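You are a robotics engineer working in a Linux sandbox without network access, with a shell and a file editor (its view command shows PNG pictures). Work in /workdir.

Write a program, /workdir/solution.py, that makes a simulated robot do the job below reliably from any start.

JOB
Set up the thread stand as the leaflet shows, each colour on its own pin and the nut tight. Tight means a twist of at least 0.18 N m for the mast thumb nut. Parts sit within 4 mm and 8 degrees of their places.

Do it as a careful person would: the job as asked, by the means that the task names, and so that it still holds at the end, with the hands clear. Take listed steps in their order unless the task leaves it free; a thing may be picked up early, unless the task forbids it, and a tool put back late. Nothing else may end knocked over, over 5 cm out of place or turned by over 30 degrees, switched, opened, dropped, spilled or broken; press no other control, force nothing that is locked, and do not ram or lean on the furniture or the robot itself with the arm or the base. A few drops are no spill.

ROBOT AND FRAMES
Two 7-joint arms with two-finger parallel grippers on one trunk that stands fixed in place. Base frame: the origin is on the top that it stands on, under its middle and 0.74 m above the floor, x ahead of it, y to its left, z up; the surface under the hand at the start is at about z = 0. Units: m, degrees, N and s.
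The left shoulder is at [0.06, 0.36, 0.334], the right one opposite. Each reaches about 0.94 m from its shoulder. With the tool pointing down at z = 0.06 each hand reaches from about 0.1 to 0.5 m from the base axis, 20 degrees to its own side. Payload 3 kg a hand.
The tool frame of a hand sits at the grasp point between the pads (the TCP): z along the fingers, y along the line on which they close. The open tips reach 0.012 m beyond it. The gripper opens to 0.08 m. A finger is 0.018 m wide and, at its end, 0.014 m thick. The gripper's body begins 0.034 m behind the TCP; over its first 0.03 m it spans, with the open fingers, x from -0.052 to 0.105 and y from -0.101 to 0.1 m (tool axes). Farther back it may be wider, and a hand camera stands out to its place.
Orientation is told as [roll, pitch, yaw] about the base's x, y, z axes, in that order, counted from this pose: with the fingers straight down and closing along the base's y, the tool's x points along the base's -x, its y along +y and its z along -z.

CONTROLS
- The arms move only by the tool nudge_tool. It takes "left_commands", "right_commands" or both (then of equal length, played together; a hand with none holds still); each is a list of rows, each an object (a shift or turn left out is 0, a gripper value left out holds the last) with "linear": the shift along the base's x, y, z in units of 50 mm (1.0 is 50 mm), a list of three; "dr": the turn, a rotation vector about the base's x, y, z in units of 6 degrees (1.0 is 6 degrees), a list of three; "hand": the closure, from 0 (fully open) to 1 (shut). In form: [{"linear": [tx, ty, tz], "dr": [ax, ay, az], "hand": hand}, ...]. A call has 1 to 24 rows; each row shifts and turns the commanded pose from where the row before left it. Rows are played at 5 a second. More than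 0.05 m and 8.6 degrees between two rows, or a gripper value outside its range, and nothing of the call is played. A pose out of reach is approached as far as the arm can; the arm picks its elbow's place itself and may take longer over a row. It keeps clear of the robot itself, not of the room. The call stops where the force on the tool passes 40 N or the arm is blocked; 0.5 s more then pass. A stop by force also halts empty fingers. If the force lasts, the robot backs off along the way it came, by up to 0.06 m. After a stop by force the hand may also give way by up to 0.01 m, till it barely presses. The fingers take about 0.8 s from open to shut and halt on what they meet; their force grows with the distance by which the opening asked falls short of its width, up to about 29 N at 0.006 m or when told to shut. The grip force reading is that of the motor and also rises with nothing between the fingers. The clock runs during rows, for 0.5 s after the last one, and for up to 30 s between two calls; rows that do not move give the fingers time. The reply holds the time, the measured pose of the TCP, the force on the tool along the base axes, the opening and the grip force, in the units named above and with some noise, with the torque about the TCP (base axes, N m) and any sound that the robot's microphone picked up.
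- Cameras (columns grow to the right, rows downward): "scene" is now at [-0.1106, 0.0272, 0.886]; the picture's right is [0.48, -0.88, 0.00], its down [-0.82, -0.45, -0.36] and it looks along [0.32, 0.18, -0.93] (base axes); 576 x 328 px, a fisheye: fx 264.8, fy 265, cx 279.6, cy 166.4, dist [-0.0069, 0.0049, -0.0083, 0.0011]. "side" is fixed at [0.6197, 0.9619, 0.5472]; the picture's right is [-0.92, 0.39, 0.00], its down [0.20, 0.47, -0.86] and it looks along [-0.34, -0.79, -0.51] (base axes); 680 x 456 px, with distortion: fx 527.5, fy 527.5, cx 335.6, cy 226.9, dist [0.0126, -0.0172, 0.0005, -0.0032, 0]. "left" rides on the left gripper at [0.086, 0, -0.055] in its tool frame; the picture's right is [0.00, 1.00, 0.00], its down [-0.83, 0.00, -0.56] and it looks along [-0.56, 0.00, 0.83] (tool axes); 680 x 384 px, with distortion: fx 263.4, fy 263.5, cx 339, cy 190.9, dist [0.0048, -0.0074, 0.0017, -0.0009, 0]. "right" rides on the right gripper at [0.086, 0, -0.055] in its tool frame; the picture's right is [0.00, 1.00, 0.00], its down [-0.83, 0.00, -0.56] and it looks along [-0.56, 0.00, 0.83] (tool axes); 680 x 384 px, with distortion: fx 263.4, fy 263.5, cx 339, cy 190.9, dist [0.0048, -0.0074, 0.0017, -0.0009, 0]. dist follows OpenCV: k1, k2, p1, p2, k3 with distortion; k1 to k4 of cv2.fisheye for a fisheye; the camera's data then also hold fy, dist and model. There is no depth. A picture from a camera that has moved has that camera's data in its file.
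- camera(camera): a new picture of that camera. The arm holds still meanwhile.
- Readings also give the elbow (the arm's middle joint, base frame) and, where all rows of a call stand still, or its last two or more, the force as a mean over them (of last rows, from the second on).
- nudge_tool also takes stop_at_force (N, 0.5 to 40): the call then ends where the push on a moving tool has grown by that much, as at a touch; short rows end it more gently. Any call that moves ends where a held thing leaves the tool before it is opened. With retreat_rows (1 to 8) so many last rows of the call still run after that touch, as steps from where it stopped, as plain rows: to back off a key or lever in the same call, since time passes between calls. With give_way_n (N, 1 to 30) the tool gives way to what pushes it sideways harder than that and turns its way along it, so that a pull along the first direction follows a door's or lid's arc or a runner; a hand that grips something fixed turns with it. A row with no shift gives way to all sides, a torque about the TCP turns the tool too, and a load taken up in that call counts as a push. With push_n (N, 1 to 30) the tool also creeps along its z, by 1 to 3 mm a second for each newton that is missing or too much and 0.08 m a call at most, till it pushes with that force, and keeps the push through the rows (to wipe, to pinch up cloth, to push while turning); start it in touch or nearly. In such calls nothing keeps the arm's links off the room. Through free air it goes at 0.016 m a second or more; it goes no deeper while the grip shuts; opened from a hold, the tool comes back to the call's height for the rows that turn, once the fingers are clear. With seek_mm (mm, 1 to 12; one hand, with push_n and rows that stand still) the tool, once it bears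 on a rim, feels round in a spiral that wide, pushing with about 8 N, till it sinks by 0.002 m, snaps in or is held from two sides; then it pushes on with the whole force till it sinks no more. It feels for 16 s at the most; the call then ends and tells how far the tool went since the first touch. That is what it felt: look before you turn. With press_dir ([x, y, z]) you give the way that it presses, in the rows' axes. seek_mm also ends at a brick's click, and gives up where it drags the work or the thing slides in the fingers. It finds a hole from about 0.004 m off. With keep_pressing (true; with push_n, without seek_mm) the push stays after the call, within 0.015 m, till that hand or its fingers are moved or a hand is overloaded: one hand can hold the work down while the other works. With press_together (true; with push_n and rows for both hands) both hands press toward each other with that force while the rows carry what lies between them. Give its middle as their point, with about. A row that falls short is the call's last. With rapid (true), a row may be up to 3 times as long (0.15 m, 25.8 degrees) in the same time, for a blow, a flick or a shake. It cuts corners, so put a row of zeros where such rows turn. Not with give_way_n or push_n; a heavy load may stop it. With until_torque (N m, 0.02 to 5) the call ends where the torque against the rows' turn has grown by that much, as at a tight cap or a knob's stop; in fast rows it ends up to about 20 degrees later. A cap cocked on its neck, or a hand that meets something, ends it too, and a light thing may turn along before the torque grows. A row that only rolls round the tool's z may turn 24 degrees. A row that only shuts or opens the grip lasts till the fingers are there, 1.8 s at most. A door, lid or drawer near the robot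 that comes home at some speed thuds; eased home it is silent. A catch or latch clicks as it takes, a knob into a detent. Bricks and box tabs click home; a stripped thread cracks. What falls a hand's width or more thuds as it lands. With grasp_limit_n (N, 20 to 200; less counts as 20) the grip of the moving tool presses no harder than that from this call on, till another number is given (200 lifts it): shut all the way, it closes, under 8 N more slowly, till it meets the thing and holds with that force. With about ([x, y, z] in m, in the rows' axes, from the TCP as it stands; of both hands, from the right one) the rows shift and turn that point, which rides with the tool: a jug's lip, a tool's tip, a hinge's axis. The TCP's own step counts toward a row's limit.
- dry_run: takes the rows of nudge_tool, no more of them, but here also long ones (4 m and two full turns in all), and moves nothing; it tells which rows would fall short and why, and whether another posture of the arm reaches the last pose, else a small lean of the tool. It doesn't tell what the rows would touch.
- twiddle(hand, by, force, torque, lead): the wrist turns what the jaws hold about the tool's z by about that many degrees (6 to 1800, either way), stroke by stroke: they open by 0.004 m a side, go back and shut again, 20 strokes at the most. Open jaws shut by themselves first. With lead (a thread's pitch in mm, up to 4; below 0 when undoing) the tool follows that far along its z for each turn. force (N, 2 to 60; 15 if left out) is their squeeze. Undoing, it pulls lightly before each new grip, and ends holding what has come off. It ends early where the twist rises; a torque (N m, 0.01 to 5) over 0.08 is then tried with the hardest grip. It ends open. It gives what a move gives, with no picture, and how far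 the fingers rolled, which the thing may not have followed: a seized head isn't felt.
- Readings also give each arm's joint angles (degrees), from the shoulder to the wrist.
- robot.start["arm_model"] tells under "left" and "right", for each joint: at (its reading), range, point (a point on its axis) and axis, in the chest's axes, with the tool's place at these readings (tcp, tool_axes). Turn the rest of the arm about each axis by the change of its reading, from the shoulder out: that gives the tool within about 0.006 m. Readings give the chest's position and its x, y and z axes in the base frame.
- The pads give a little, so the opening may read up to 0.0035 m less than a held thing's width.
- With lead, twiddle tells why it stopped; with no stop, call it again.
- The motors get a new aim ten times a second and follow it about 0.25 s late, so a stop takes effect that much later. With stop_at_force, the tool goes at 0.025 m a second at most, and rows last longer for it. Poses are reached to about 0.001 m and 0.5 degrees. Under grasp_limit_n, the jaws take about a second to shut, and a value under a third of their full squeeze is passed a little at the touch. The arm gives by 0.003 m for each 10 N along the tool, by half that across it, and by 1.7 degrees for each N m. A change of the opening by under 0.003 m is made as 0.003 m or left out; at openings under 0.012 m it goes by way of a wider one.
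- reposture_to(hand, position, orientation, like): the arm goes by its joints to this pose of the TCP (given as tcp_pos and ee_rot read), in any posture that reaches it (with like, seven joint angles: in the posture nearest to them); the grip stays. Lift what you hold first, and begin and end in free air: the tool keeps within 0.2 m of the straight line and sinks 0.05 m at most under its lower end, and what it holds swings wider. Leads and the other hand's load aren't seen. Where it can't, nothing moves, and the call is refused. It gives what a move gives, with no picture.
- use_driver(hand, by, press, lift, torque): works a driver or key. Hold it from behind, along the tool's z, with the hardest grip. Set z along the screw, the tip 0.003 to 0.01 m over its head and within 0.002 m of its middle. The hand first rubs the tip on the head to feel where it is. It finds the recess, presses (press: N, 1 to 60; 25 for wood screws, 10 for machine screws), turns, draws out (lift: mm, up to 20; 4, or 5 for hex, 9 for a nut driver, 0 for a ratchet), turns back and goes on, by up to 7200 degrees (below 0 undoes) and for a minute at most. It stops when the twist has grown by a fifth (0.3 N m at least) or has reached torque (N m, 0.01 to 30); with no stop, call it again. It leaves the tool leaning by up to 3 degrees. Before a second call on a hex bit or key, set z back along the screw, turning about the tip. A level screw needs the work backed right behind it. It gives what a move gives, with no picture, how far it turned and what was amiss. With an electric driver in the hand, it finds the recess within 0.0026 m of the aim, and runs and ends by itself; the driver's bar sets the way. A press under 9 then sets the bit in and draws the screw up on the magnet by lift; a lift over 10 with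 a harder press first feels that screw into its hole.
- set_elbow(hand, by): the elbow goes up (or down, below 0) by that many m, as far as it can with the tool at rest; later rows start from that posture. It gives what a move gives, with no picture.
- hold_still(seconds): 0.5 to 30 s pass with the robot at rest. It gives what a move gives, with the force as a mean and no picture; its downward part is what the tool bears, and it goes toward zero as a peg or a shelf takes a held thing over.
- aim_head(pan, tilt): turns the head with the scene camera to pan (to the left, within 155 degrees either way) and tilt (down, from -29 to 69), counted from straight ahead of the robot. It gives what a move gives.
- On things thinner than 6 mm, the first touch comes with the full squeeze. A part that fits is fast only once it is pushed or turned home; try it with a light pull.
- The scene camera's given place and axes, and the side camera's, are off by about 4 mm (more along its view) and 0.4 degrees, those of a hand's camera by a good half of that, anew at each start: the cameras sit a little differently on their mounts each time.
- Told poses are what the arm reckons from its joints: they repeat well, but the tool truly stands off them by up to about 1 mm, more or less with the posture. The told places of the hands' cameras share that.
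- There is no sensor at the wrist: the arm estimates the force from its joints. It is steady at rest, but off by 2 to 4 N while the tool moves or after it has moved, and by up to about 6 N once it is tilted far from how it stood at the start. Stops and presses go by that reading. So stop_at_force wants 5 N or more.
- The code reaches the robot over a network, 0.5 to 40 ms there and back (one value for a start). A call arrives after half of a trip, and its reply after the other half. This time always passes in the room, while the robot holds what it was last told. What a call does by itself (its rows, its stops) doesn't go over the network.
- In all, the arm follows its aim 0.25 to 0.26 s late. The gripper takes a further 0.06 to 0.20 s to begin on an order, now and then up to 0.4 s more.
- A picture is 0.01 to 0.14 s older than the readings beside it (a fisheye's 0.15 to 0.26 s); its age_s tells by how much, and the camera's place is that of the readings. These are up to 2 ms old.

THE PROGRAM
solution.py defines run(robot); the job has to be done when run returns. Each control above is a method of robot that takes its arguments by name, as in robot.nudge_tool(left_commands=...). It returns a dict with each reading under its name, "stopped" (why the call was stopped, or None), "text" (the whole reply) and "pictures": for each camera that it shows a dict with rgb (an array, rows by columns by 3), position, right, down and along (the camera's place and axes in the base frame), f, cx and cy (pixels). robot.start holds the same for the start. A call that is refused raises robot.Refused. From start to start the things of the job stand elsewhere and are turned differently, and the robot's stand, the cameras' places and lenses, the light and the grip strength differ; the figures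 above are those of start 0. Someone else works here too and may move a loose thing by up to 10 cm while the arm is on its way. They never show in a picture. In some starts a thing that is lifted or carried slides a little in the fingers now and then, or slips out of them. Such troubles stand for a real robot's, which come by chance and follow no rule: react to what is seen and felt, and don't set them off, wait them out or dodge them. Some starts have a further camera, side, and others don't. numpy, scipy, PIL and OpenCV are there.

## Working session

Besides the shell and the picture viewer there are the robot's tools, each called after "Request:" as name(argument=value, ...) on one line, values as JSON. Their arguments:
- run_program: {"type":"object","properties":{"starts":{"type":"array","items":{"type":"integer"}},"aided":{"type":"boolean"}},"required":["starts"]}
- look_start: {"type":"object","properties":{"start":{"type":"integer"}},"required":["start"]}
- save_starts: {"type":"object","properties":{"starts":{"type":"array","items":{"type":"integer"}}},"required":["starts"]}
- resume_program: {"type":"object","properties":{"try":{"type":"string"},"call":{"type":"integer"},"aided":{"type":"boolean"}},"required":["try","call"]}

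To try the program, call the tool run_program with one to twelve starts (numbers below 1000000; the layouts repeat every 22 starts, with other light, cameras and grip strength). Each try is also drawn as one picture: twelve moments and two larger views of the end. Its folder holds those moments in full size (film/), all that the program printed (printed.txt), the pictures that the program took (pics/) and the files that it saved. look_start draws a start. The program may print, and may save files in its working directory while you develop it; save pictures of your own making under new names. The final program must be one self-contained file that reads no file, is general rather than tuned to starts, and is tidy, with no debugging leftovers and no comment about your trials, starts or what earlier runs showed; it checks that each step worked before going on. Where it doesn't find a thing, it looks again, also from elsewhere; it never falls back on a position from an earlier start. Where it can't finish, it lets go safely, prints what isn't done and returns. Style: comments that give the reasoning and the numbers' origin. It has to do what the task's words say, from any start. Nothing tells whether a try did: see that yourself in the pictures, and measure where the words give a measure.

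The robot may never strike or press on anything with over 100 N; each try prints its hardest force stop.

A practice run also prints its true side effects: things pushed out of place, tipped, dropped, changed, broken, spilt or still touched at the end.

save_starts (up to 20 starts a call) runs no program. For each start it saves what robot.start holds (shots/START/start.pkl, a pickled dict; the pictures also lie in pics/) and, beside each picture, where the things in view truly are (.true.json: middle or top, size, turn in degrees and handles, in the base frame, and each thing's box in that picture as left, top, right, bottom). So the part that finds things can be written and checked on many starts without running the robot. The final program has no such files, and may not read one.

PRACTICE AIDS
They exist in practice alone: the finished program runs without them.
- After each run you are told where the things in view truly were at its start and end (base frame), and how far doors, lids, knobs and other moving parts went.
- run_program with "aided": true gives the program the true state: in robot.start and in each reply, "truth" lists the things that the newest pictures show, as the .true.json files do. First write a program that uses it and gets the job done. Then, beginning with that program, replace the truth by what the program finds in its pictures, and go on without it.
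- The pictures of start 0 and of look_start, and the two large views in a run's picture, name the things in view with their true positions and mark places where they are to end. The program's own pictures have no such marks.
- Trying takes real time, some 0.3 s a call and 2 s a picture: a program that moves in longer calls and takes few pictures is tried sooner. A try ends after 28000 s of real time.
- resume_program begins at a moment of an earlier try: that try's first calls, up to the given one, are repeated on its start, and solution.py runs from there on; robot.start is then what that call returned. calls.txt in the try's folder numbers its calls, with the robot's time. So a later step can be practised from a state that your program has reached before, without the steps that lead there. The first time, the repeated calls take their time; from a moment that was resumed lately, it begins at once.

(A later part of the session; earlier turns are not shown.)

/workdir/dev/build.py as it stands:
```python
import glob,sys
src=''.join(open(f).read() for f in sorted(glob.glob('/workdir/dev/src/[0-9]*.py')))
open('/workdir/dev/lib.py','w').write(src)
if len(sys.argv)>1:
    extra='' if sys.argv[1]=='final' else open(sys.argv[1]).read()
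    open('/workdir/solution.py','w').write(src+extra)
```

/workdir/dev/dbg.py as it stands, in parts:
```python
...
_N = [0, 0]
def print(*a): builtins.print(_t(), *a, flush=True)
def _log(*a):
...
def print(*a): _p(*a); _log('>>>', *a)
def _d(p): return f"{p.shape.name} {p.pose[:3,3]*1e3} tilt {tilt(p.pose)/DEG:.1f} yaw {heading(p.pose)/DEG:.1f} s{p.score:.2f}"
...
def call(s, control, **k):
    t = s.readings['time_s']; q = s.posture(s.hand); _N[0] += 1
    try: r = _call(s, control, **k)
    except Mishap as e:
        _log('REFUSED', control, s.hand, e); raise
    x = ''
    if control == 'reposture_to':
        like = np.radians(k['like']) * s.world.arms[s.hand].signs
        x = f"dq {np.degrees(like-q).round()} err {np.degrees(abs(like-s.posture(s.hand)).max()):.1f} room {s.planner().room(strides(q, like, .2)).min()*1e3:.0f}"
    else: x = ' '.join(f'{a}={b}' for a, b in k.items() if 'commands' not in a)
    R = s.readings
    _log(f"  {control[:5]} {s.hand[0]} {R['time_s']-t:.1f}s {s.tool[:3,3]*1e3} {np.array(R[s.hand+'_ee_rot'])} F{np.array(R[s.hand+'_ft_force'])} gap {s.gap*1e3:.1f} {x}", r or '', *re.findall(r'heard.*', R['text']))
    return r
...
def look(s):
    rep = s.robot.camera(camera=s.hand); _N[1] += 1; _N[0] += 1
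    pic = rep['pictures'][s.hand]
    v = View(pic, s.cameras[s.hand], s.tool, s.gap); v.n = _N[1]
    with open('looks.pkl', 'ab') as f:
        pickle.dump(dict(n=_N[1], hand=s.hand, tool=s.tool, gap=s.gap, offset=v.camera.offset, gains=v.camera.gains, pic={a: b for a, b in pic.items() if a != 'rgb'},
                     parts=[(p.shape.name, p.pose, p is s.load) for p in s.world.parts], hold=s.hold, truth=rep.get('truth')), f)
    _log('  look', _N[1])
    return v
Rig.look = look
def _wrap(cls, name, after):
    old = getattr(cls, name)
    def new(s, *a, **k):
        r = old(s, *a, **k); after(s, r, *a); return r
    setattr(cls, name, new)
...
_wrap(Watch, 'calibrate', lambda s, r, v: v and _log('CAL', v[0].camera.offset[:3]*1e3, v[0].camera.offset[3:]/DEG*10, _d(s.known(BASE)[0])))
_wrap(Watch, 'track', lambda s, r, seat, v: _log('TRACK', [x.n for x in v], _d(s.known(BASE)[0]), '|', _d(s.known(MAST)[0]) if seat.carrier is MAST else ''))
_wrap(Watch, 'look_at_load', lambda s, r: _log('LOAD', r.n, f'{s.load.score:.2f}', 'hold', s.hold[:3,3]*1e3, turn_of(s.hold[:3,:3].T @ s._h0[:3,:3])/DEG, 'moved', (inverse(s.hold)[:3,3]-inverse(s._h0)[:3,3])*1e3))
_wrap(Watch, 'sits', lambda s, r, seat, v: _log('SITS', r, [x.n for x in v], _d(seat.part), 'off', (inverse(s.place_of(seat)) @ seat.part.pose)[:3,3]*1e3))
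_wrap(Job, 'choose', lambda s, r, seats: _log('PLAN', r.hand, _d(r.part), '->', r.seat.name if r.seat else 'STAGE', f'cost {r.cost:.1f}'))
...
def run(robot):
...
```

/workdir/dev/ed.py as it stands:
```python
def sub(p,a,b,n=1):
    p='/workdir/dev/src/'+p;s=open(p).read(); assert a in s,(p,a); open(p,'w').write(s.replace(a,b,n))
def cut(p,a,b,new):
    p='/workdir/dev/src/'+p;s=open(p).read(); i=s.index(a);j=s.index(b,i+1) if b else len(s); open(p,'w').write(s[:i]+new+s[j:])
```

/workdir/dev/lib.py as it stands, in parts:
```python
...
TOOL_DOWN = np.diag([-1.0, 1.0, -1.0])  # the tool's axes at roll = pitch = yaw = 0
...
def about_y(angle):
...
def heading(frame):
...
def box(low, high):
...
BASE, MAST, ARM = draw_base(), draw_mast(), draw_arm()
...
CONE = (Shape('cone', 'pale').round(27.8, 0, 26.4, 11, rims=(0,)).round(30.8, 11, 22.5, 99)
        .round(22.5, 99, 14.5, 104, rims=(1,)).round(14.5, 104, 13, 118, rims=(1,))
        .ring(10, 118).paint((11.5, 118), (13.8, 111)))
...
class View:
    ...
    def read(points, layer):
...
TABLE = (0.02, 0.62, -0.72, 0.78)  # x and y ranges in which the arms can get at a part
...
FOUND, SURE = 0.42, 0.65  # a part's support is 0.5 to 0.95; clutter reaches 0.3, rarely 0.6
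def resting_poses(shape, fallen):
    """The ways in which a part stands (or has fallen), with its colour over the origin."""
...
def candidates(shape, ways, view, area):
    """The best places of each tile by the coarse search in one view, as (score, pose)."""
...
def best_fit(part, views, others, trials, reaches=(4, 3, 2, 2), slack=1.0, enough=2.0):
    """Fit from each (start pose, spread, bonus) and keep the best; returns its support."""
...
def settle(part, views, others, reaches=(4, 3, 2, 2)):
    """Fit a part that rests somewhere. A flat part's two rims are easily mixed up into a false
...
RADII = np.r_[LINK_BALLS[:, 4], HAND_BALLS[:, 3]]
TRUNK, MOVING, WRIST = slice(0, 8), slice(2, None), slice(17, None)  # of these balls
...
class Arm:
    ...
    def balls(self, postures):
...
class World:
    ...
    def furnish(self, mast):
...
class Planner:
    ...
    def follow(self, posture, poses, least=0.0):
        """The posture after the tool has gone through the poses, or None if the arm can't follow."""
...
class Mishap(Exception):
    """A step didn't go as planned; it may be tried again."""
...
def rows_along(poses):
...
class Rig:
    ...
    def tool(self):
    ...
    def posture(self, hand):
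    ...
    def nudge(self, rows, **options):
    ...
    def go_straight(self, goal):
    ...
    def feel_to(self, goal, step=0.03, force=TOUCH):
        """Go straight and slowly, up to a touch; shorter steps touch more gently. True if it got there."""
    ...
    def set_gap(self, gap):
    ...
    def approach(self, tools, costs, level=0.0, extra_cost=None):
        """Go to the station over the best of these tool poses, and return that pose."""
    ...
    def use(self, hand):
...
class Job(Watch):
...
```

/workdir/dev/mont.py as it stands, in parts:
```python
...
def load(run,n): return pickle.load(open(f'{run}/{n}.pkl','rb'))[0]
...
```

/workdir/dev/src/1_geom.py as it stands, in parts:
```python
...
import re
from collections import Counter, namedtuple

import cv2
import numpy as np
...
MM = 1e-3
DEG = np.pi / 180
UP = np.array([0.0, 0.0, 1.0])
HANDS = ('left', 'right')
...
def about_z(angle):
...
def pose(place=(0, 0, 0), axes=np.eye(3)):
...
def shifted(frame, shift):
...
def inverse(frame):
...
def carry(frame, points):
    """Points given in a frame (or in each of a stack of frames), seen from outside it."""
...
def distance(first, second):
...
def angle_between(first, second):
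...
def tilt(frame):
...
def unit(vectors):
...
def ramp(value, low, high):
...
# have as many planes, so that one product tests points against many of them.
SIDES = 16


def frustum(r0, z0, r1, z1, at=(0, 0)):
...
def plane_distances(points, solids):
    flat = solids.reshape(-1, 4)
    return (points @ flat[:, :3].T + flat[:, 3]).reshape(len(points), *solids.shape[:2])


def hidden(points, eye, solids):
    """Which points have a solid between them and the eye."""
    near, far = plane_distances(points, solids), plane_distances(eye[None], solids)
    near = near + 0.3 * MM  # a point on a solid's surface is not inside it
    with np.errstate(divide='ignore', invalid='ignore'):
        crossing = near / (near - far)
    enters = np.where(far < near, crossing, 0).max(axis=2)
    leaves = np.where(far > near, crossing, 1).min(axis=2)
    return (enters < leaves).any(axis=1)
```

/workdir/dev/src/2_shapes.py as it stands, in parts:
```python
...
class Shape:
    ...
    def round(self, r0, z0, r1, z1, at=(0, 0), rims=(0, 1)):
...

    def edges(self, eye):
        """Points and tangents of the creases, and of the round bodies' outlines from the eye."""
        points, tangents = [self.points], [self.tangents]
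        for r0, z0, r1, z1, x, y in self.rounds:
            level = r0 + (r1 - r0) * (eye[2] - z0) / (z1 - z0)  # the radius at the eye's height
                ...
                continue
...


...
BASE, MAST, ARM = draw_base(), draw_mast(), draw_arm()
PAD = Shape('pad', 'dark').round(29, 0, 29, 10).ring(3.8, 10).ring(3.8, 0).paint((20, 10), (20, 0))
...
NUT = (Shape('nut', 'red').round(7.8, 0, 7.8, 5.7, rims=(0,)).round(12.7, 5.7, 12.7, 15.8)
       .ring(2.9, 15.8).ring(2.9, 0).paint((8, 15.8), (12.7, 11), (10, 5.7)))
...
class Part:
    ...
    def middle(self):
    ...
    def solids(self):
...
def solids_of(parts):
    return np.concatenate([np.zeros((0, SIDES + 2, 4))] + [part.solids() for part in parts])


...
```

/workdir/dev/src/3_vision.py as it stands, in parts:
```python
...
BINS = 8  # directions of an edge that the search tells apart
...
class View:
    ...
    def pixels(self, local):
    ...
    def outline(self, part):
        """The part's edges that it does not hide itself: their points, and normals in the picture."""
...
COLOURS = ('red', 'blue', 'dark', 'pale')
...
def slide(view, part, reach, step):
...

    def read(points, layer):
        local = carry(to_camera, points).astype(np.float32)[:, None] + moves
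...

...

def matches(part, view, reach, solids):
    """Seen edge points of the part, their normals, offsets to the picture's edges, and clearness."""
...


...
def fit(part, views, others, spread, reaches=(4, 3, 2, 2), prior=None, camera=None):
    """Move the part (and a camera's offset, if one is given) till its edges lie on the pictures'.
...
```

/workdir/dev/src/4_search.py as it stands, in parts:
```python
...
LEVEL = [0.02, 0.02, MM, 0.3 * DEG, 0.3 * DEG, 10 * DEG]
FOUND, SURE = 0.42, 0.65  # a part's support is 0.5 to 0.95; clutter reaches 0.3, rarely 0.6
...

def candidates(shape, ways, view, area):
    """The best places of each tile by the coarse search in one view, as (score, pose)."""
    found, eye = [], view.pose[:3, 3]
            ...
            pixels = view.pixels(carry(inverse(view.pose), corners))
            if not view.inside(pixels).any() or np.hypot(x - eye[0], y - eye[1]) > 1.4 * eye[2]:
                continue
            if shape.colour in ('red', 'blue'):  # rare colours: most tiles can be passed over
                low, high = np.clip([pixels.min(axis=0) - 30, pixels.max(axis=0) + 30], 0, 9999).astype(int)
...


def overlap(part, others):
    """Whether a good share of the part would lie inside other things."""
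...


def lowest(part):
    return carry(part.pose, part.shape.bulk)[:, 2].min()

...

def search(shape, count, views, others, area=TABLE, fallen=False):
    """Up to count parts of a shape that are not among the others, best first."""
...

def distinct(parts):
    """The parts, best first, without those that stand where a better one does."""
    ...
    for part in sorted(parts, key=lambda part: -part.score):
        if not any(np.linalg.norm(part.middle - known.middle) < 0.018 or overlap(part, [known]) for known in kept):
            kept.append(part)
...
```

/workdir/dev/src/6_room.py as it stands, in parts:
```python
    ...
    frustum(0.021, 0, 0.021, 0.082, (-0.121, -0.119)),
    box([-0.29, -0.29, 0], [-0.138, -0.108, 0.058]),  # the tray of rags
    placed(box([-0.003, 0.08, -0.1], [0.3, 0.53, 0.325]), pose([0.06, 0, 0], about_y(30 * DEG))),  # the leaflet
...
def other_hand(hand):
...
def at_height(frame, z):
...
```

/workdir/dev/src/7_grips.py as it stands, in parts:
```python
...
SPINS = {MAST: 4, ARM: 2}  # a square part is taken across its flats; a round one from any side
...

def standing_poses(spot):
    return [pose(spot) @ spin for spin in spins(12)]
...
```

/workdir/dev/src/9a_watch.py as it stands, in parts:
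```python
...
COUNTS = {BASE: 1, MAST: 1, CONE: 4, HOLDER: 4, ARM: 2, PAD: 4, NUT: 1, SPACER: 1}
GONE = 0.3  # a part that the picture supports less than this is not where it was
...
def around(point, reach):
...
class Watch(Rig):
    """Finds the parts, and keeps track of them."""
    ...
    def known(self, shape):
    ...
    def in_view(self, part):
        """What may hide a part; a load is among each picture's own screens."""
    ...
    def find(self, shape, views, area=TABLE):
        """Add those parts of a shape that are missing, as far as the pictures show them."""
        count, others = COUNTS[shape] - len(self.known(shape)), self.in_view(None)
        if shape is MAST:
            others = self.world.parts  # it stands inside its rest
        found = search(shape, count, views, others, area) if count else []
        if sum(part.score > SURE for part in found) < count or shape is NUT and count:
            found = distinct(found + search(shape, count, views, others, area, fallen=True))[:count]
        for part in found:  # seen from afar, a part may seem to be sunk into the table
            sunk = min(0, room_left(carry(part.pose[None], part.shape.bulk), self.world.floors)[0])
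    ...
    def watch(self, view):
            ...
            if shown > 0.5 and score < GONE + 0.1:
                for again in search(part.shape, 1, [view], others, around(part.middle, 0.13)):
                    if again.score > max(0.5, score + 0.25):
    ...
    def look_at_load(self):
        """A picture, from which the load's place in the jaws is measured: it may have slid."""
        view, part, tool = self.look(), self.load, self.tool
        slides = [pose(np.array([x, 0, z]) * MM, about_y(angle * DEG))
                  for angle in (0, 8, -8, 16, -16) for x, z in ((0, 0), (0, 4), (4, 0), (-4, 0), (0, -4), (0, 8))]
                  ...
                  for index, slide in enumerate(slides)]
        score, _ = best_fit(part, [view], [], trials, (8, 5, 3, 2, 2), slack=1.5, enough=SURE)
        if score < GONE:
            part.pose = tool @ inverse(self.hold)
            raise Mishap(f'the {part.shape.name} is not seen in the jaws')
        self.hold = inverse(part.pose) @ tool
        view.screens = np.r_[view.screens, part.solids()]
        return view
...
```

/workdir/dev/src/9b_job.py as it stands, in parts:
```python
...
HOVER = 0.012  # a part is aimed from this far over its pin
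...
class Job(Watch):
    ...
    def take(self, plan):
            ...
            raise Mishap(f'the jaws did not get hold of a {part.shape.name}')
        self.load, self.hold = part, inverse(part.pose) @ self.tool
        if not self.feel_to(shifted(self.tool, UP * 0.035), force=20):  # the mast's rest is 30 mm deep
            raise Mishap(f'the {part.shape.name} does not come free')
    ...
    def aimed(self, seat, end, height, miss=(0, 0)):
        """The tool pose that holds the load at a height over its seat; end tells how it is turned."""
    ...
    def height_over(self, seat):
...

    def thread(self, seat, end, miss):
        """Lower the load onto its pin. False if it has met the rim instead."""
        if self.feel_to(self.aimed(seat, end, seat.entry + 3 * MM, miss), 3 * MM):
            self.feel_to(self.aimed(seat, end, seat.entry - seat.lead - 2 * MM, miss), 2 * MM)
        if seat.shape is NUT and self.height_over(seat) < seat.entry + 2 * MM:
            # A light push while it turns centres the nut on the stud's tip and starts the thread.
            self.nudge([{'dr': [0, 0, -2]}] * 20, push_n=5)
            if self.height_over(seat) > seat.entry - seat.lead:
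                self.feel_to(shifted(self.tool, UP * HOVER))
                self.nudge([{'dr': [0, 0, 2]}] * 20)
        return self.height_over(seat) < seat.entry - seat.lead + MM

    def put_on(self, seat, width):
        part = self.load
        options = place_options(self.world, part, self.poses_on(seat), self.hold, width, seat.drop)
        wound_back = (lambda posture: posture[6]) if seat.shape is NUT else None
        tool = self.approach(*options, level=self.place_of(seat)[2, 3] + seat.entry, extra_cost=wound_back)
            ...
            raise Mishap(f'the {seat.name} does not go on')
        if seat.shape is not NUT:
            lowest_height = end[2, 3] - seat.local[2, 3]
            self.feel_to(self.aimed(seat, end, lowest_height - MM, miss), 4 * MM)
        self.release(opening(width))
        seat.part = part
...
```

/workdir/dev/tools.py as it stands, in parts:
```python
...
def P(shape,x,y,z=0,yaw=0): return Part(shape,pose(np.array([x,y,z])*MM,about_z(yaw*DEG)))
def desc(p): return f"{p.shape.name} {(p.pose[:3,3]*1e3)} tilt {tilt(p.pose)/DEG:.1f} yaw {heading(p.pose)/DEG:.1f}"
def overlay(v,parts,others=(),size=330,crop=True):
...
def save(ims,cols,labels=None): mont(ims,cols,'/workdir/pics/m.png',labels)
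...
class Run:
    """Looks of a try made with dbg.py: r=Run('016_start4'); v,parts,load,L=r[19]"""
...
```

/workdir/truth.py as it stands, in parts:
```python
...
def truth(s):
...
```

```bash
cd /workdir/dev; python3 - <<'EOF'
from ed import *
sub('1_geom.py','from collections import Counter, namedtuple\n','from collections import Counter, namedtuple\nfrom copy import copy\n')
sub('2_shapes.py','''    def edges(self, eye):''','''    def squeezed(self, width):
        """The drawing of a soft round part that is narrowed to a width (m) along its y."""
        shape, scale = copy(self), np.array([1, width / 2 / self.radius, 1])
        shape.points, shape.tangents, shape.spots = self.points * scale, unit(self.tangents * scale), self.spots * scale
        shape.rounds, shape.solids = [], [solid / np.r_[scale, 1] for solid in self.solids]
        return shape

    def edges(self, eye):''')
cut('9a_watch.py','        view, part, tool = self.look()','        slides =','''        view, tool = self.look(), self.tool
        # The foam pads squash; the fingers' own pads give 1.4 mm on them.
        part = Part(PAD.squeezed(self.gap + 1.4 * MM) if self.load.shape is PAD else self.load.shape, None)
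''')
sub('9a_watch.py','''        score, _ = best_fit(part, [view], [], trials, (8, 5, 3, 2, 2), slack=1.5, enough=SURE)
        if score < GONE:
            part.pose = tool @ inverse(self.hold)
            raise Mishap(f'the {part.shape.name} is not seen in the jaws')
        self.hold = inverse(part.pose) @ tool
''','''        self.load.score, _ = best_fit(part, [view], [], trials, (8, 5, 3, 2, 2), slack=1.5, enough=SURE)
        if part.score < GONE:
            raise Mishap(f'the {part.shape.name} is not seen in the jaws')
        self.load.pose, self.hold = part.pose, inverse(part.pose) @ tool
''')
sub('9b_job.py','''        self.load, self.hold = part, inverse(part.pose) @ self.tool
''','''        self.load, self.hold = part, centred(part.shape, inverse(part.pose) @ self.tool)
''')
sub('7_grips.py','''def standing_poses''','''def centred(shape, hold):
    """The hold after the jaws have shut: they draw the part to their middle. A round part is
    counted as turned so that they close along its y."""
    if shape not in SPINS:
        hold = pose(axes=about_z(np.arctan2(hold[0, 1], hold[1, 1]))) @ hold
    if abs(hold[2, 1]) > 0.5:  # held by its ends
        return shifted(hold, UP * (shape.height / 2 - hold[2, 3]))
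    return shifted(hold, -hold[:3, 1] * (hold[:2, 1] @ hold[:2, 3]))


def standing_poses''')
cut('9b_job.py','    def thread(self','    def put_on','''    def thread(self, seat, end, miss):
        """Lower the load onto its pin, as far as the hand can follow. False if it has met the rim instead."""
        least = seat.entry - seat.lead if seat.shape is NUT else end[2, 3] - seat.local[2, 3]
        for height, step in ((seat.entry + 3 * MM, 3 * MM), (seat.entry - seat.lead - 2 * MM, 2 * MM), (least - MM, 4 * MM)):
            if height < self.height_over(seat) and not self.feel_to(self.aimed(seat, end, height, miss), step):
                break
        if seat.shape is NUT and self.height_over(seat) < seat.entry + 2 * MM:
            # A light push while it turns centres the nut on the stud's tip and starts the thread.
            self.nudge([{'dr': [0, 0, -2]}] * 20, push_n=5)
            if self.height_over(seat) > least:
                self.feel_to(shifted(self.tool, UP * HOVER))
                self.nudge([{'dr': [0, 0, 2]}] * 20)
            return self.height_over(seat) < least
        return self.height_over(seat) < least + 4 * MM

''')
sub('9b_job.py','''        if seat.shape is not NUT:
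            lowest_height = end[2, 3] - seat.local[2, 3]
            self.feel_to(self.aimed(seat, end, lowest_height - MM, miss), 4 * MM)
''','')
s=open('dbg.py').read()
s=s.replace("    _log('  look', _N[1])\n","    _log('  look', _N[1]); s._truth = rep.get('truth')\n")
s=s.replace("def _wrap(cls",'''def _err(s, p):
    ts = [t for t in (s._truth or []) if p.shape.name.split()[-1] == t['name'].split()[-1]]
    if not ts: return ''
    m = p.middle if p.shape is not BASE else p.pose[:3, 3] + UP * .045
    t = min(ts, key=lambda t: np.linalg.norm(m - t['centre']))
    return f"ERR {(m - t['centre'])*1e3} tt {t['tilt']} ty {t['yaw']}"
def _wrap(cls''',1)
s=s.replace("(inverse(s.hold)[:3,3]-inverse(s._h0)[:3,3])*1e3))","(inverse(s.hold)[:3,3]-inverse(s._h0)[:3,3])*1e3, _err(s, s.load)))")
s=s.replace("_d(s.known(BASE)[0]), '|', _d(s.known(MAST)[0]) if seat.carrier is MAST else ''))","_d(s.known(BASE)[0]), _err(s, s.known(BASE)[0]), '|', _d(s.known(MAST)[0]) + _err(s, s.known(MAST)[0]) if seat.carrier is MAST else ''))")
s=s.replace("@ seat.part.pose)[:3,3]*1e3))","@ seat.part.pose)[:3,3]*1e3, _err(s, seat.part)))")
s=s.replace("r or '', *re","(r or '')[:90], *re")
open('dbg.py','w').write(s)
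EOF
python3 build.py; cat > t13.py <<'EOF'
from tools import *
import cProfile,pstats,lib
r=Run(sys.argv[1]);vs=[r[n][0] for n in range(1,17)]
last={h:max(n for n in r.L if r.L[n]['hand']==h) for h in HANDS}
for h in HANDS: r.cams[h].offset=r.L[last[h]]['offset']
class R: start=pickle.load(open('/workdir/shots/4/start.pkl','rb'))
w=Watch(R);ov=vs[:12];down=[v for v in ov if tilt(v.tool)<170*DEG];asl=[v for v in ov if v not in down]
def go():
  for sh in COUNTS:
    t=time.process_time();w.find(sh,asl+down if sh is MAST else down+asl);print(sh.name,'%.1f'%(time.process_time()-t),[(p.pose[:3,3]*1e3,round(p.score,2)) for p in w.known(sh)])
    if sh is MAST: w.world.furnish(w.known(MAST)[0])
cProfile.run('go()','/tmp/prof');pstats.Stats('/tmp/prof').sort_stats('cumtime').print_stats(16)
EOF
export OMP_NUM_THREADS=1; python3 t13.py 016_start5 | cut -c1-200; awk '/c33 p12/,/c38 p14/' ../runs/016_start5/log.txt | cut -c1-180
```

```text
base 2.5 [(array([355.5,  51.2,   1.1]), np.float64(0.93))]
mast 170.9 [(array([ 484.4, -243.8,    7.9]), np.float64(0.6))]
cone 4.5 [(array([236.7, 321.7,   8.9]), np.float64(0.87)), (array([273.3, 237.4,   9.2]), np.float64(0.86)), (array([357.7, 223.7,   8.5]), np.float64(0.85)), (array([357.1, 318.6,  10.1]), np.float6
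holder 0.8 [(array([ 412.1, -208.7,    8.9]), np.float64(0.96)), (array([ 420.9, -108.6,    8.7]), np.float64(0.96)), (array([ 486. , -158.8,    8.4]), np.float64(0.96)), (array([ 462. , -289.5,    8.
guide arm 37.1 [(array([319.5, 460.7,  15.2]), np.float64(0.95)), (array([474.4, 246.9,  13.3]), np.float64(0.66))]
pad 1.1 [(array([ 253.9, -198.9,    8.8]), np.float64(0.94)), (array([ 340.7, -110.7,    8.7]), np.float64(0.93)), (array([ 253.7, -110.9,    9. ]), np.float64(0.91)), (array([ 141.3, -219.8,    1. ])
nut 11.4 [(array([ 341. , -273.7,    8.9]), np.float64(0.88))]
spacer 0.6 [(array([ 513.1, -290.5,    8.1]), np.float64(0.72))]
Fri Jan  1 15:30:37 2027    /tmp/prof

         46606120 function calls (46606066 primitive calls) in 229.018 seconds

   Ordered by: cumulative time
   List reduced from 283 to 16 due to restriction <16>

   ncalls  tottime  percall  cumtime  percall filename:lineno(function)
        1    0.000    0.000  229.018  229.018 {built-in method builtins.exec}
        1    0.000    0.000  229.018  229.018 <string>:1(<module>)
        1    0.000    0.000  229.018  229.018 /workdir/dev/t13.py:8(go)
        8    0.001    0.000  229.014   28.627 /workdir/dev/lib.py:1432(find)
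       10    0.015    0.001  229.000   22.900 /workdir/dev/lib.py:658(search)
       49    3.502    0.071  212.676    4.340 /workdir/dev/lib.py:588(candidates)
   111500    3.330    0.000  199.007    0.002 /workdir/dev/lib.py:446(slide)
   129108  121.278    0.001  153.544    0.001 /workdir/dev/lib.py:453(read)
   117404    3.078    0.000   33.032    0.000 /workdir/dev/lib.py:381(outline)
  1722951   30.228    0.000   30.228    0.000 {method 'reduce' of 'numpy.ufunc' objects}
   284488    0.198    0.000   19.335    0.000 {method 'sum' of 'numpy.ndarray' objects}
      322    0.002    0.000   15.488    0.048 /workdir/dev/lib.py:647(settle)
      322    0.006    0.000   15.465    0.048 /workdir/dev/lib.py:632(best_fit)
   158327    4.865    0.000   13.484    0.000 /workdir/dev/lib.py:124(hidden)
      833    0.630    0.001   12.800    0.015 /workdir/dev/lib.py:501(fit)


[  33.4    2 c33 p12]   look 12
[  33.4    5 c33 p12] CAL [ 0.2  1.5 -3.9] [-0.6 -0.4  2.5] base [355.6  47.5   1.3] tilt 0.3 yaw -0.0 s0.92
[  33.4    5 c33 p12] CAL [ 0.4  3.3 -2.2] [ 0.4  1.6 -1.4] base [357.7  50.8   1.3] tilt 0.4 yaw 0.1 s0.92
[  65.7  233 c34 p12]   repos l 32.3s [331.    4.5 197.5] [ 0.1 -0.2 59.9] F[-0.3  0.9  1.1] gap 80.1 dq [-11.  16.   2.  -2.   1. -15. -70.] err 5.7 room 28 
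[  65.7  233 c35 p13]   look 13
[  68.9  234 c36 p13]   repos l 3.2s [334.3  52.4 199.4] [0.4 0.  0.1] F[-0.9 -0.1  0.2] gap 80.1 dq [ 1. -6.  3.  6.  0. -1. 64.] err 1.3 room 28 
[  71.1  234 c37 p13]   repos l 2.2s [330.2  97.3 197.5] [  0.   -0.2 -60. ] F[0.  0.1 0.6] gap 80.1 dq [ 0. -6.  4.  6.  1. -1. 64.] err 0.2 room 28 
[  71.1  234 c38 p14]   look 14
```

```bash
cd /workdir/dev; export OMP_NUM_THREADS=1; python3 - <<'EOF'
from tools import *
r=Run('016_start5');vs=[r[n][0] for n in range(1,13)];parts=r[17][1]
for h in HANDS: r.cams[h].offset=r.L[max(n for n in r.L if r.L[n]['hand']==h)]['offset']
others=[p for p in parts if p.shape is CONE]+[p for p in parts if p.shape is ARM][:1]
p=P(ARM,320,410.5,15);own=[v for v in vs if v.camera is r.cams['left']]
print(settle(p,own,others),desc(p))
for v in own:
    c=candidates(ARM,resting_poses(ARM,False),v,TABLE)[:10];print(v.n,[(round(s,2),(f[:2,3]*1e3).round().tolist(),round(heading(f)/DEG)) for s,f in c])
save([overlay(v,[p],others,crop=False) for v in own],2)
EOF
```

```text
(np.float64(0.9440765685244348), np.float64(4.044444444444444)) guide arm [319.6 410.7  15.2] tilt 0.0 yaw 0.0
7 [(np.float64(0.69), [320.0, 465.0], 0), (np.float64(0.46), [320.0, 462.0], 177), (np.float64(0.45), [320.0, 465.0], 3), (np.float64(0.35), [320.0, 456.0], 6), (np.float64(0.35), [635.0, -84.0], 165), (np.float64(0.34), [401.0, 462.0], 177), (np.float64(0.34), [317.0, 447.0], 168), (np.float64(0.33), [401.0, 465.0], 0), (np.float64(0.33), [557.0, -102.0], 156), (np.float64(0.33), [629.0, -138.0], 156)]
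8 [(np.float64(0.69), [320.0, 462.0], 0), (np.float64(0.67), [320.0, 411.0], 0), (np.float64(0.46), [320.0, 459.0], 177), (np.float64(0.43), [320.0, 408.0], 3), (np.float64(0.42), [320.0, 408.0], 177), (np.float64(0.41), [320.0, 462.0], 3), (np.float64(0.33), [617.0, 45.0], 144), (np.float64(0.33), [623.0, 42.0], 150), (np.float64(0.33), [401.0, 459.0], 177), (np.float64(0.33), [617.0, 39.0], 141)]
9 [(np.float64(0.67), [320.0, 459.0], 0), (np.float64(0.65), [320.0, 411.0], 0), (np.float64(0.46), [320.0, 411.0], 177), (np.float64(0.46), [320.0, 411.0], 3), (np.float64(0.45), [320.0, 462.0], 177), (np.float64(0.45), [320.0, 459.0], 3), (np.float64(0.34), [320.0, 414.0], 174), (np.float64(0.33), [320.0, 468.0], 6), (np.float64(0.31), [401.0, 408.0], 177), (np.float64(0.31), [401.0, 462.0], 3)]
10 [(np.float64(0.6), [320.0, 411.0], 0), (np.float64(0.59), [320.0, 459.0], 0), (np.float64(0.5), [320.0, 408.0], 3), (np.float64(0.48), [320.0, 459.0], 3), (np.float64(0.48), [320.0, 462.0], 177), (np.float64(0.46), [320.0, 414.0], 177), (np.float64(0.39), [320.0, 417.0], 174), (np.float64(0.39), [269.0, 441.0], 0), (np.float64(0.37), [320.0, 468.0], 174), (np.float64(0.33), [269.0, 432.0], 6)]
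11 [(np.float64(0.67), [320.0, 462.0], 0), (np.float64(0.64), [320.0, 411.0], 0), (np.float64(0.53), [320.0, 459.0], 3), (np.float64(0.52), [320.0, 408.0], 3), (np.float64(0.45), [320.0, 414.0], 177), (np.float64(0.44), [320.0, 462.0], 177), (np.float64(0.42), [323.0, 399.0], 9), (np.float64(0.41), [320.0, 453.0], 6), (np.float64(0.32), [401.0, 462.0], 0), (np.float64(0.3), [530.0, -51.0], 90)]
12 [(np.float64(0.52), [320.0, 465.0], 0), (np.float64(0.45), [320.0, 462.0], 3), (np.float64(0.42), [323.0, 453.0], 9), (np.float64(0.41), [323.0, 444.0], 15), (np.float64(0.4), [323.0, 459.0], 6), (np.float64(0.37), [323.0, 447.0], 12), (np.float64(0.35), [323.0, 441.0], 18), (np.float64(0.35), [401.0, 462.0], 177), (np.float64(0.33), [335.0, -75.0], 0), (np.float64(0.33), [389.0, 465.0], 0)]
```

View /workdir/pics/m.png

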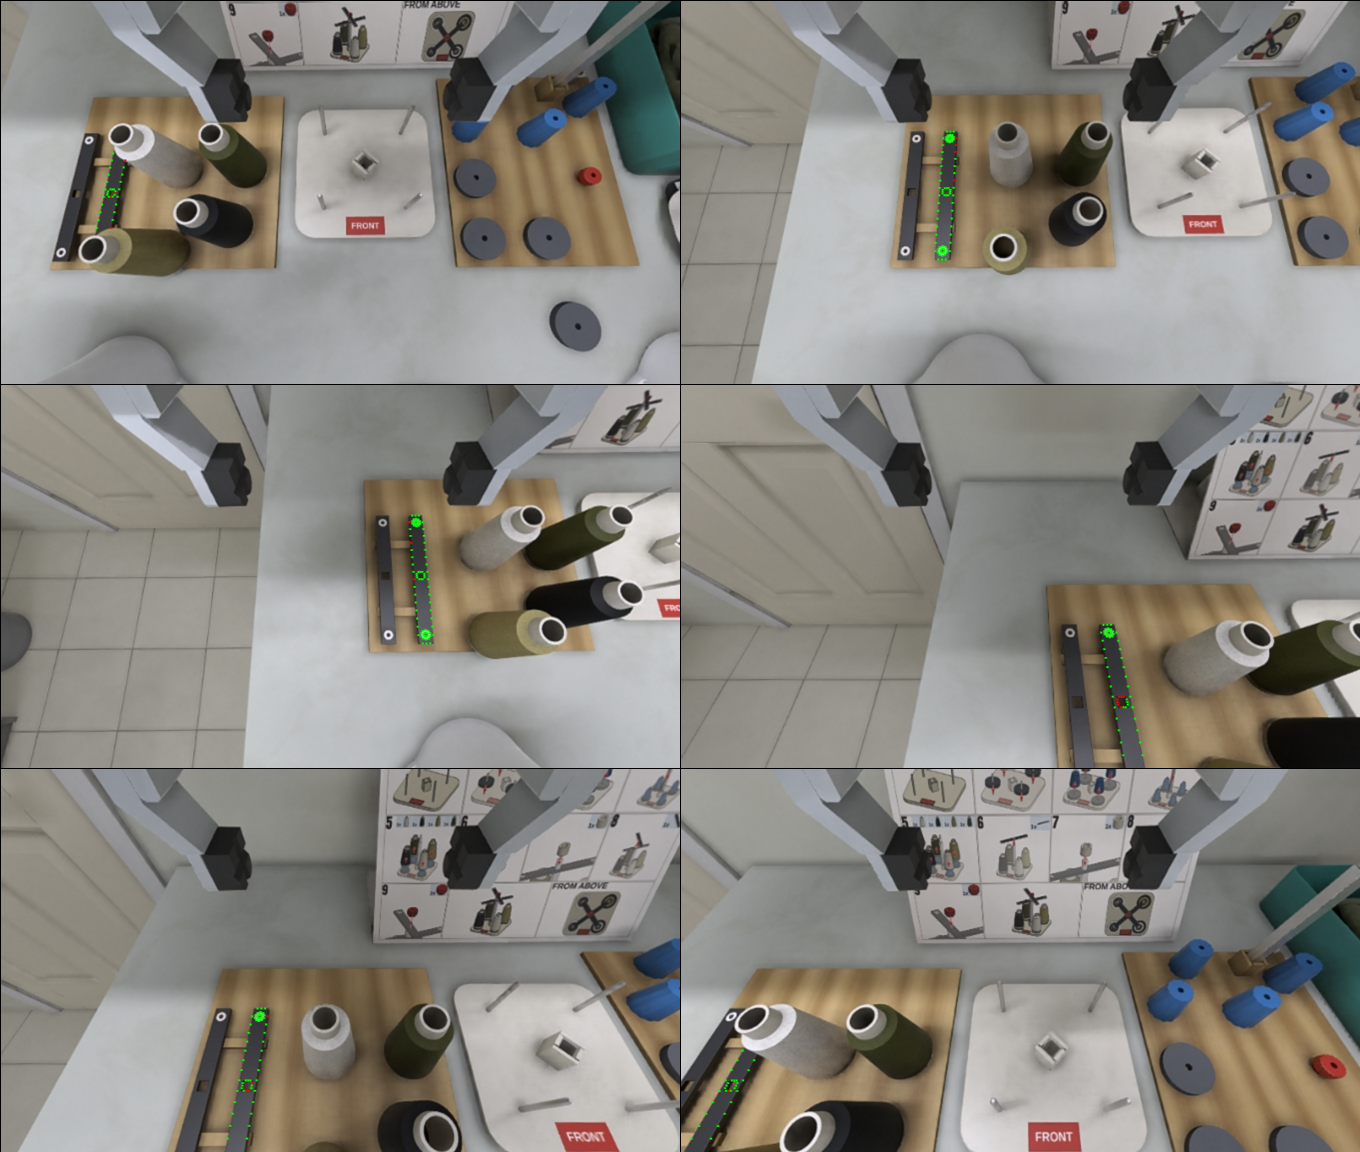

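```bash
cd /workdir/dev; python3 - <<'EOF'
from ed import *
cut('3_vision.py','    def read(points, layer)','def matches','''    def read(points, layer, moves):
        local = carry(to_camera, points).astype(np.float32)[:, None] + moves
        depth = np.maximum(local[..., 2], 1e-3)
        u, v = (local[..., k] / depth * np.float32(view.focal[k]) + np.float32(view.centre[k] + 0.5) for k in (0, 1))
        inside = (u > 3) & (v > 3) & (u < view.size[0] - 3) & (v < view.size[1] - 3)
        index = (layer * view.size[1] + v.astype(int)) * view.size[0] + u.astype(int)
        values = layers.ravel()[index * inside] * inside
        return values.sum(axis=0, dtype=float) / np.maximum(inside.sum(axis=0), 0.7 * len(points))

    scores = np.ones(len(shifts))
    if part.shape.colour:
        spots = carry(part.pose, part.shape.spots)
        spots = spots[~hidden(spots, view.pose[:3, 3], part.solids())]
        if len(spots):
            scores = ramp(read(spots, BINS + COLOURS.index(part.shape.colour), moves), 0.2, 0.7)
    likely = scores > 0.5
    if likely.any():
        points, normals = view.outline(part)
        bins = np.round(np.arctan2(normals[:, 1], normals[:, 0]) / np.pi * BINS).astype(int) % BINS
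        every = 1 + len(points) // 90
        scores[likely] *= read(points[::every], bins[::every, None], moves[likely])
    return shifts, scores * likely


''')
sub('4_search.py','''def candidates(shape, ways, view, area):
    """The best places of each tile by the coarse search in one view, as (score, pose)."""''','''def candidates(shape, ways, view, area, furniture):
    """The best places of each tile by the coarse search in one view, as (score, pose)."""''')
sub('4_search.py','''> 1.4 * eye[2]:
                continue
''','''> 1.4 * eye[2] or inside(corners, furniture).all():
                continue
''')
sub('1_geom.py','def hidden(','''def inside(points, solids):
    return (plane_distances(points, solids).max(axis=2) <= 0).any(axis=1)


def hidden(''')
cut('4_search.py','def overlap','def lowest','''def overlap(part, solids):
    """Whether a good share of the part would lie inside these solids."""
    core = 0.7 * part.shape.bulk + 0.3 * UP * part.shape.height / 2
    return part.shape is not BASE and inside(carry(part.pose, core), solids).mean() > 0.15


''')
cut('4_search.py','def search(','def distinct','''def search(shape, count, views, others, furniture, area=TABLE, fallen=False):
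    """Up to count parts of a shape that are not among the others, best first."""
    ways, found, tried = resting_poses(shape, fallen), [], []
    taken = np.r_[furniture, solids_of(others)]
    for view in views if ways else []:
        budget = 2 * count + 4
        own = [other for other in views if other.camera is view.camera]  # the arms differ by 2 mm
        for score, frame in candidates(shape, ways, view, area, furniture):
            part = Part(shape, frame)
            if budget == 0 or score < 0.08:
                break
            if (overlap(part, np.r_[taken, solids_of([known for known in found if known.score > SURE])])
                    or any(distance(frame, old) < 5 * MM and abs(frame - old).max() < 0.05 for old in tried)):
                continue
            budget -= 1
            tried.append(frame)
            fit(part, [view], others, LEVEL, reaches=(6, 4, 3) if shape is BASE else (3,))
            score, shown = settle(part, own, others, reaches=(6, 4, 3, 2))
            if (score > FOUND and shown > min(1.15, 0.5 * len(own)) and -6 * MM < lowest(part) < 0.03
                    and angle_between(part.pose[:3, 2], frame[:3, 2]) < 25 * DEG and not overlap(part, taken)):
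                found.append(part)
        found = distinct(found)
        if sum(part.score > SURE for part in found) >= count:
            break
    return found[:count]


''')
sub('4_search.py','overlap(part, [known])','overlap(part, known.solids())')
cut('9a_watch.py','        count, others = COUNTS[shape]','        for part in found:  # seen','''        count, others = COUNTS[shape] - len(self.known(shape)), self.in_view(None)
        furniture = self.world.furniture if self.world.rest else NO_SOLIDS
        found = search(shape, count, views, others, furniture, area) if count else []
        # From afar, a nut on its side can pass for a standing one. The mast is first sought in its rest.
        if count and self.world.rest and (shape is NUT or sum(part.score > SURE for part in found) < count):
            found = distinct(found + search(shape, count, views, others, furniture, area, fallen=True))[:count]
''')
sub('9a_watch.py','search(part.shape, 1, [view], others, around(part.middle, 0.13))','search(part.shape, 1, [view], others, self.world.furniture, around(part.middle, 0.13))')
sub('1_geom.py','SIDES = 16\n','SIDES = 16\nNO_SOLIDS = np.zeros((0, SIDES + 2, 4))\n')
sub('2_shapes.py','[np.zeros((0, SIDES + 2, 4))]','[NO_SOLIDS]')
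sub('1_geom.py','.reshape(len(points), *solids.shape[:2])','.reshape(len(points), len(solids), SIDES + 2)')
EOF
python3 build.py; export OMP_NUM_THREADS=1; python3 t13.py 016_start5 | cut -c1-200 | head -24; python3 - <<'EOF'
from tools import *
r=Run('016_start5');r[16];ims=[]
for n in (1,2,3):
    v=r[n][0];v.camera.offset=r.L[16]['offset']
    for z in (.02,.035,.05):
        X,Y=np.meshgrid(np.arange(-.1,-.34,-.0006),np.arange(-.07,-.33,-.0006),indexing='ij')
        pts=np.stack([X+.484,Y-.244,0*X+z],-1);uv=v.pixels(carry(inverse(v.pose),pts)).astype(np.float32)
        im=cv2.remap(np.clip(v.image,0,255).astype(np.uint8)[...,::-1].copy(),uv,None,cv2.INTER_CUBIC)
        for k in range(0,440,83): im[:,k:k+1]=(0,0,255);im[k:k+1]=(0,0,255)
        ims.append(im)
save(ims,3)
EOF
```

```text
base 2.1 [(array([355.5,  51.2,   1.1]), np.float64(0.93))]
mast 10.0 [(array([ 484.4, -243.8,    7.9]), np.float64(0.6))]
cone 4.5 [(array([236.7, 321.7,   8.9]), np.float64(0.87)), (array([273.3, 237.4,   9.2]), np.float64(0.86)), (array([357.7, 223.7,   8.5]), np.float64(0.85)), (array([357.1, 318.6,  10.1]), np.float6
holder 0.4 [(array([ 412.1, -208.7,    8.9]), np.float64(0.96)), (array([ 420.9, -108.6,    8.7]), np.float64(0.96)), (array([ 486. , -158.8,    8.4]), np.float64(0.96)), (array([ 462. , -289.5,    8.
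guide arm 31.9 [(array([319.5, 460.7,  15.2]), np.float64(0.95)), (array([319.6, 410.7,  15.2]), np.float64(0.94))]
pad 0.9 [(array([ 253.9, -198.9,    8.8]), np.float64(0.94)), (array([ 340.7, -110.7,    8.7]), np.float64(0.93)), (array([ 253.7, -110.9,    9. ]), np.float64(0.91)), (array([ 141.3, -219.8,    1. ])
nut 5.8 [(array([ 341. , -273.7,    8.9]), np.float64(0.88))]
spacer 0.5 [(array([ 513.1, -290.5,    8.1]), np.float64(0.72))]
Fri Jan  1 15:33:10 2027    /tmp/prof

         18516183 function calls (18516129 primitive calls) in 55.939 seconds

   Ordered by: cumulative time
   List reduced from 284 to 16 due to restriction <16>

   ncalls  tottime  percall  cumtime  percall filename:lineno(function)
        1    0.000    0.000   55.939   55.939 {built-in method builtins.exec}
        1    0.000    0.000   55.939   55.939 <string>:1(<module>)
        1    0.000    0.000   55.939   55.939 /workdir/dev/t13.py:8(go)
        8    0.000    0.000   55.935    6.992 /workdir/dev/lib.py:1437(find)
        9    0.009    0.001   55.920    6.213 /workdir/dev/lib.py:661(search)
       38    0.896    0.024   42.831    1.127 /workdir/dev/lib.py:594(candidates)
    30235    1.212    0.000   37.086    0.001 /workdir/dev/lib.py:451(slide)
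    48968   21.397    0.000   27.324    0.001 /workdir/dev/lib.py:458(read)
```

View /workdir/pics/m.png

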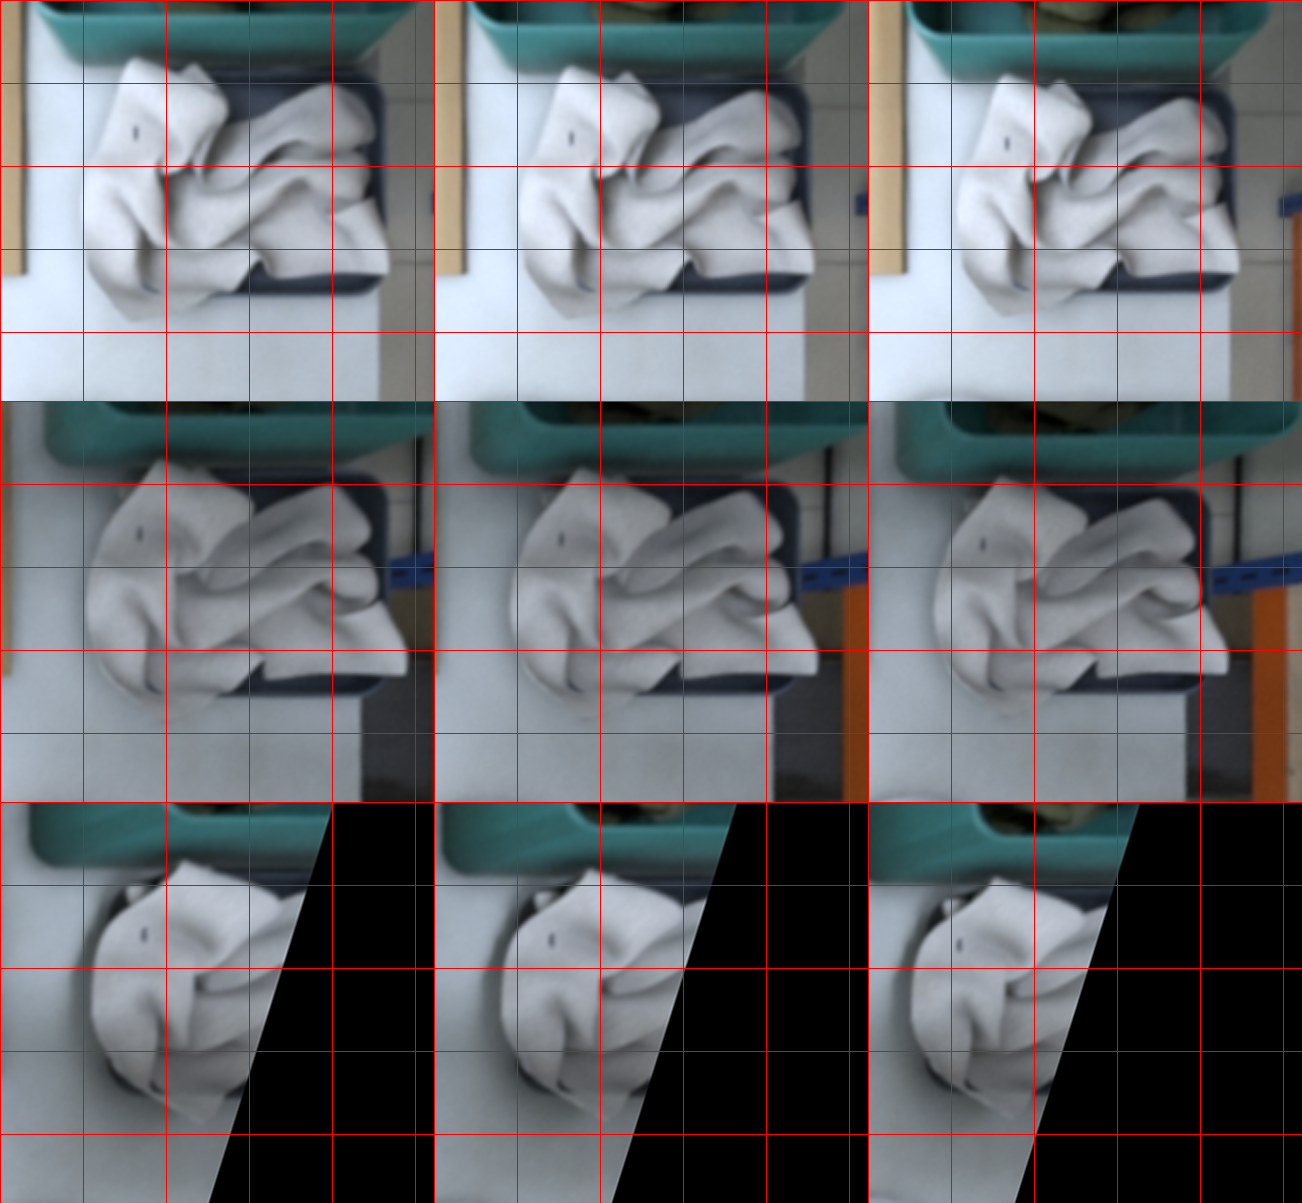

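```bash
cd /workdir/dev; python3 - <<'EOF'
from ed import *
sub('6_room.py',"    box([-0.29, -0.29, 0], [-0.138, -0.108, 0.058]),  # the tray of rags","    box([-0.278, -0.305, 0], [-0.138, -0.149, 0.023]),  # the tray of rags")
sub('9a_watch.py','''        furniture = self.world.furniture if''','''        if shape in (CONE, ARM):  # these are laid out on the left: those pictures first, to save time
            views = sorted(views, key=lambda view: view.camera is not self.cameras['left'])
        furniture = self.world.furniture if''')
EOF
cat dbg.py > /tmp/x1.py; cat >> /tmp/x1.py <<'EOF'
def gaps(j):
    w, hand = j.world, j.hand
    arm, other = w.arms[hand], w.arms[other_hand(hand)]; b = arm.balls(j.posture(hand)[None]); o = other.balls(j.posture(other_hand(hand))[None])[0]; b = b[0]
    def best(g, i0): i, k = np.unravel_index(g.argmin(), g.shape); return f'{g.min()*1e3:.0f}({i+i0},{k})'
    return ('self ' + best(cdist(b[WRIST], b[TRUNK]) - RADII[WRIST, None] - RADII[TRUNK], 17) + ' other ' + best(cdist(b[MOVING], o) - RADII[MOVING, None] - RADII, 2)
            + ' body ' + best(plane_distances(b[7:], w.body).max(2) - RADII[7:, None], 7) + f' q{np.degrees(j.posture(hand)).round()}')
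def run(robot):
    j = Job(robot)
    for j.hand in HANDS: j.feel_to(pose([min(j.tool[0, 3], 0.5), j.tool[1, 3], 0.29], j.tool[:3, :3]))
    m = Part(MAST, pose([.483, -.445, .008])); j.world.parts.append(m); j.world.furnish(m)
    j.use('left'); j.use('right'); j.set_gap(0)
    for x, y in ((-.16, -.135), (-.17, -.155), (-.17, -.19), (-.2, -.23)):
        try:
            t = j.approach([pose([.483 + x, -.445 + y, .04], about_z(a * DEG) @ TOOL_DOWN) for a in (-90, -60, -120, 180)], [0, 0, 0, 0])
            j.feel_to(at_height(t, .08)); j.feel_to(at_height(t, .014), 3 * MM, 5); print('probe', x, y, 'tip z', j.tool[2, 3] * 1e3 - 12, j.readings['stopped'])
            j.feel_to(at_height(t, .15))
        except Mishap as e: print(e)
    j.use('left'); j.set_gap(.076)
    sh = j.world.arms['left'].shoulder
    for hand, b, lean, yaw, z, r0 in (('left', 40, 32, 0, .03, .3), ('left', 40, 45, 0, .03, .3), ('left', 40, 20, 0, .03, .3), ('left', 40, 32, 0, .16, .3), ('left', 40, 0, 0, .16, .36), ('left', 40, 0, 180, .16, .36), ('left', 40, 0, 90, .16, .36), ('left', 40, 32, 90, .16, .3), ('right', -60, 0, 90, .16, .32), ('right', -60, 20, 0, .16, .3)):
        j.use(hand)
        def T(r): return pose([sh[0] + r * np.cos(b * DEG), sh[1] + r * np.sin(b * DEG), z], about_z(b * DEG) @ about_y(lean * DEG) @ about_z(yaw * DEG) @ TOOL_DOWN)
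        for mode in ('nudge', 'repos'):
            try:
                j.approach([T(r0)], [0]); j.go_straight(T(r0)); out = []
                for r in np.arange(r0 - .02, .06, -.01):
                    t0 = j.readings['time_s']
                    if mode == 'nudge': st = j.nudge(rows_along(np.array([j.tool, T(r)])) + [{}])
                    else: st = j.call('reposture_to', hand=hand, position=T(r)[:3, 3].tolist(), orientation=Rotation.from_matrix(T(r)[:3, :3] @ TOOL_DOWN).as_euler('xyz', degrees=True).tolist(), like=j.readings[hand + '_joint angles'])
                    out.append(f"   r {r:.2f} miss {distance(j.tool, T(r))*1e3:.0f} {j.readings['time_s']-t0:.1f}s {gaps(j)} {st or ''}")
                    if st or distance(j.tool, T(r)) > .005 or j.readings['time_s'] - t0 > 3 and len(out) > 1: break
            except Mishap as e: out.append('   ' + str(e)[:260])
            print(hand, lean, yaw, z, mode, '\n' + '\n'.join(out[-3:]))
            try: j.go_straight(T(r0))
            except Mishap as e: print(e)
EOF
python3 build.py /tmp/x1.py; python3 -c "
import sys;sys.path.insert(0,'/workdir')
from truth import truth
print([(t['name'][:12],t['centre'][:2]) for t in truth(7)])"
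```

```text
[('cone holder', [0.42, -0.31]), ('cone holder', [0.415, -0.39]), ('cone holder', [0.474, -0.509]), ('cone holder', [0.485, -0.36]), ('cone pad', [0.253, -0.312]), ('cone pad', [0.253, -0.4]), ('cone pad', [0.157, -0.465]), ('cone pad', [0.34, -0.312]), ('overlock con', [0.455, 0.098]), ('overlock con', [0.145, 0.149]), ('overlock con', [0.138, 0.022]), ('overlock con', [0.357, 0.118]), ('square mast', [0.483, -0.445]), ('thread guide', [0.32, 0.21]), ('thread guide', [0.32, 0.26]), ('thread stand', [0.384, -0.145])]
```

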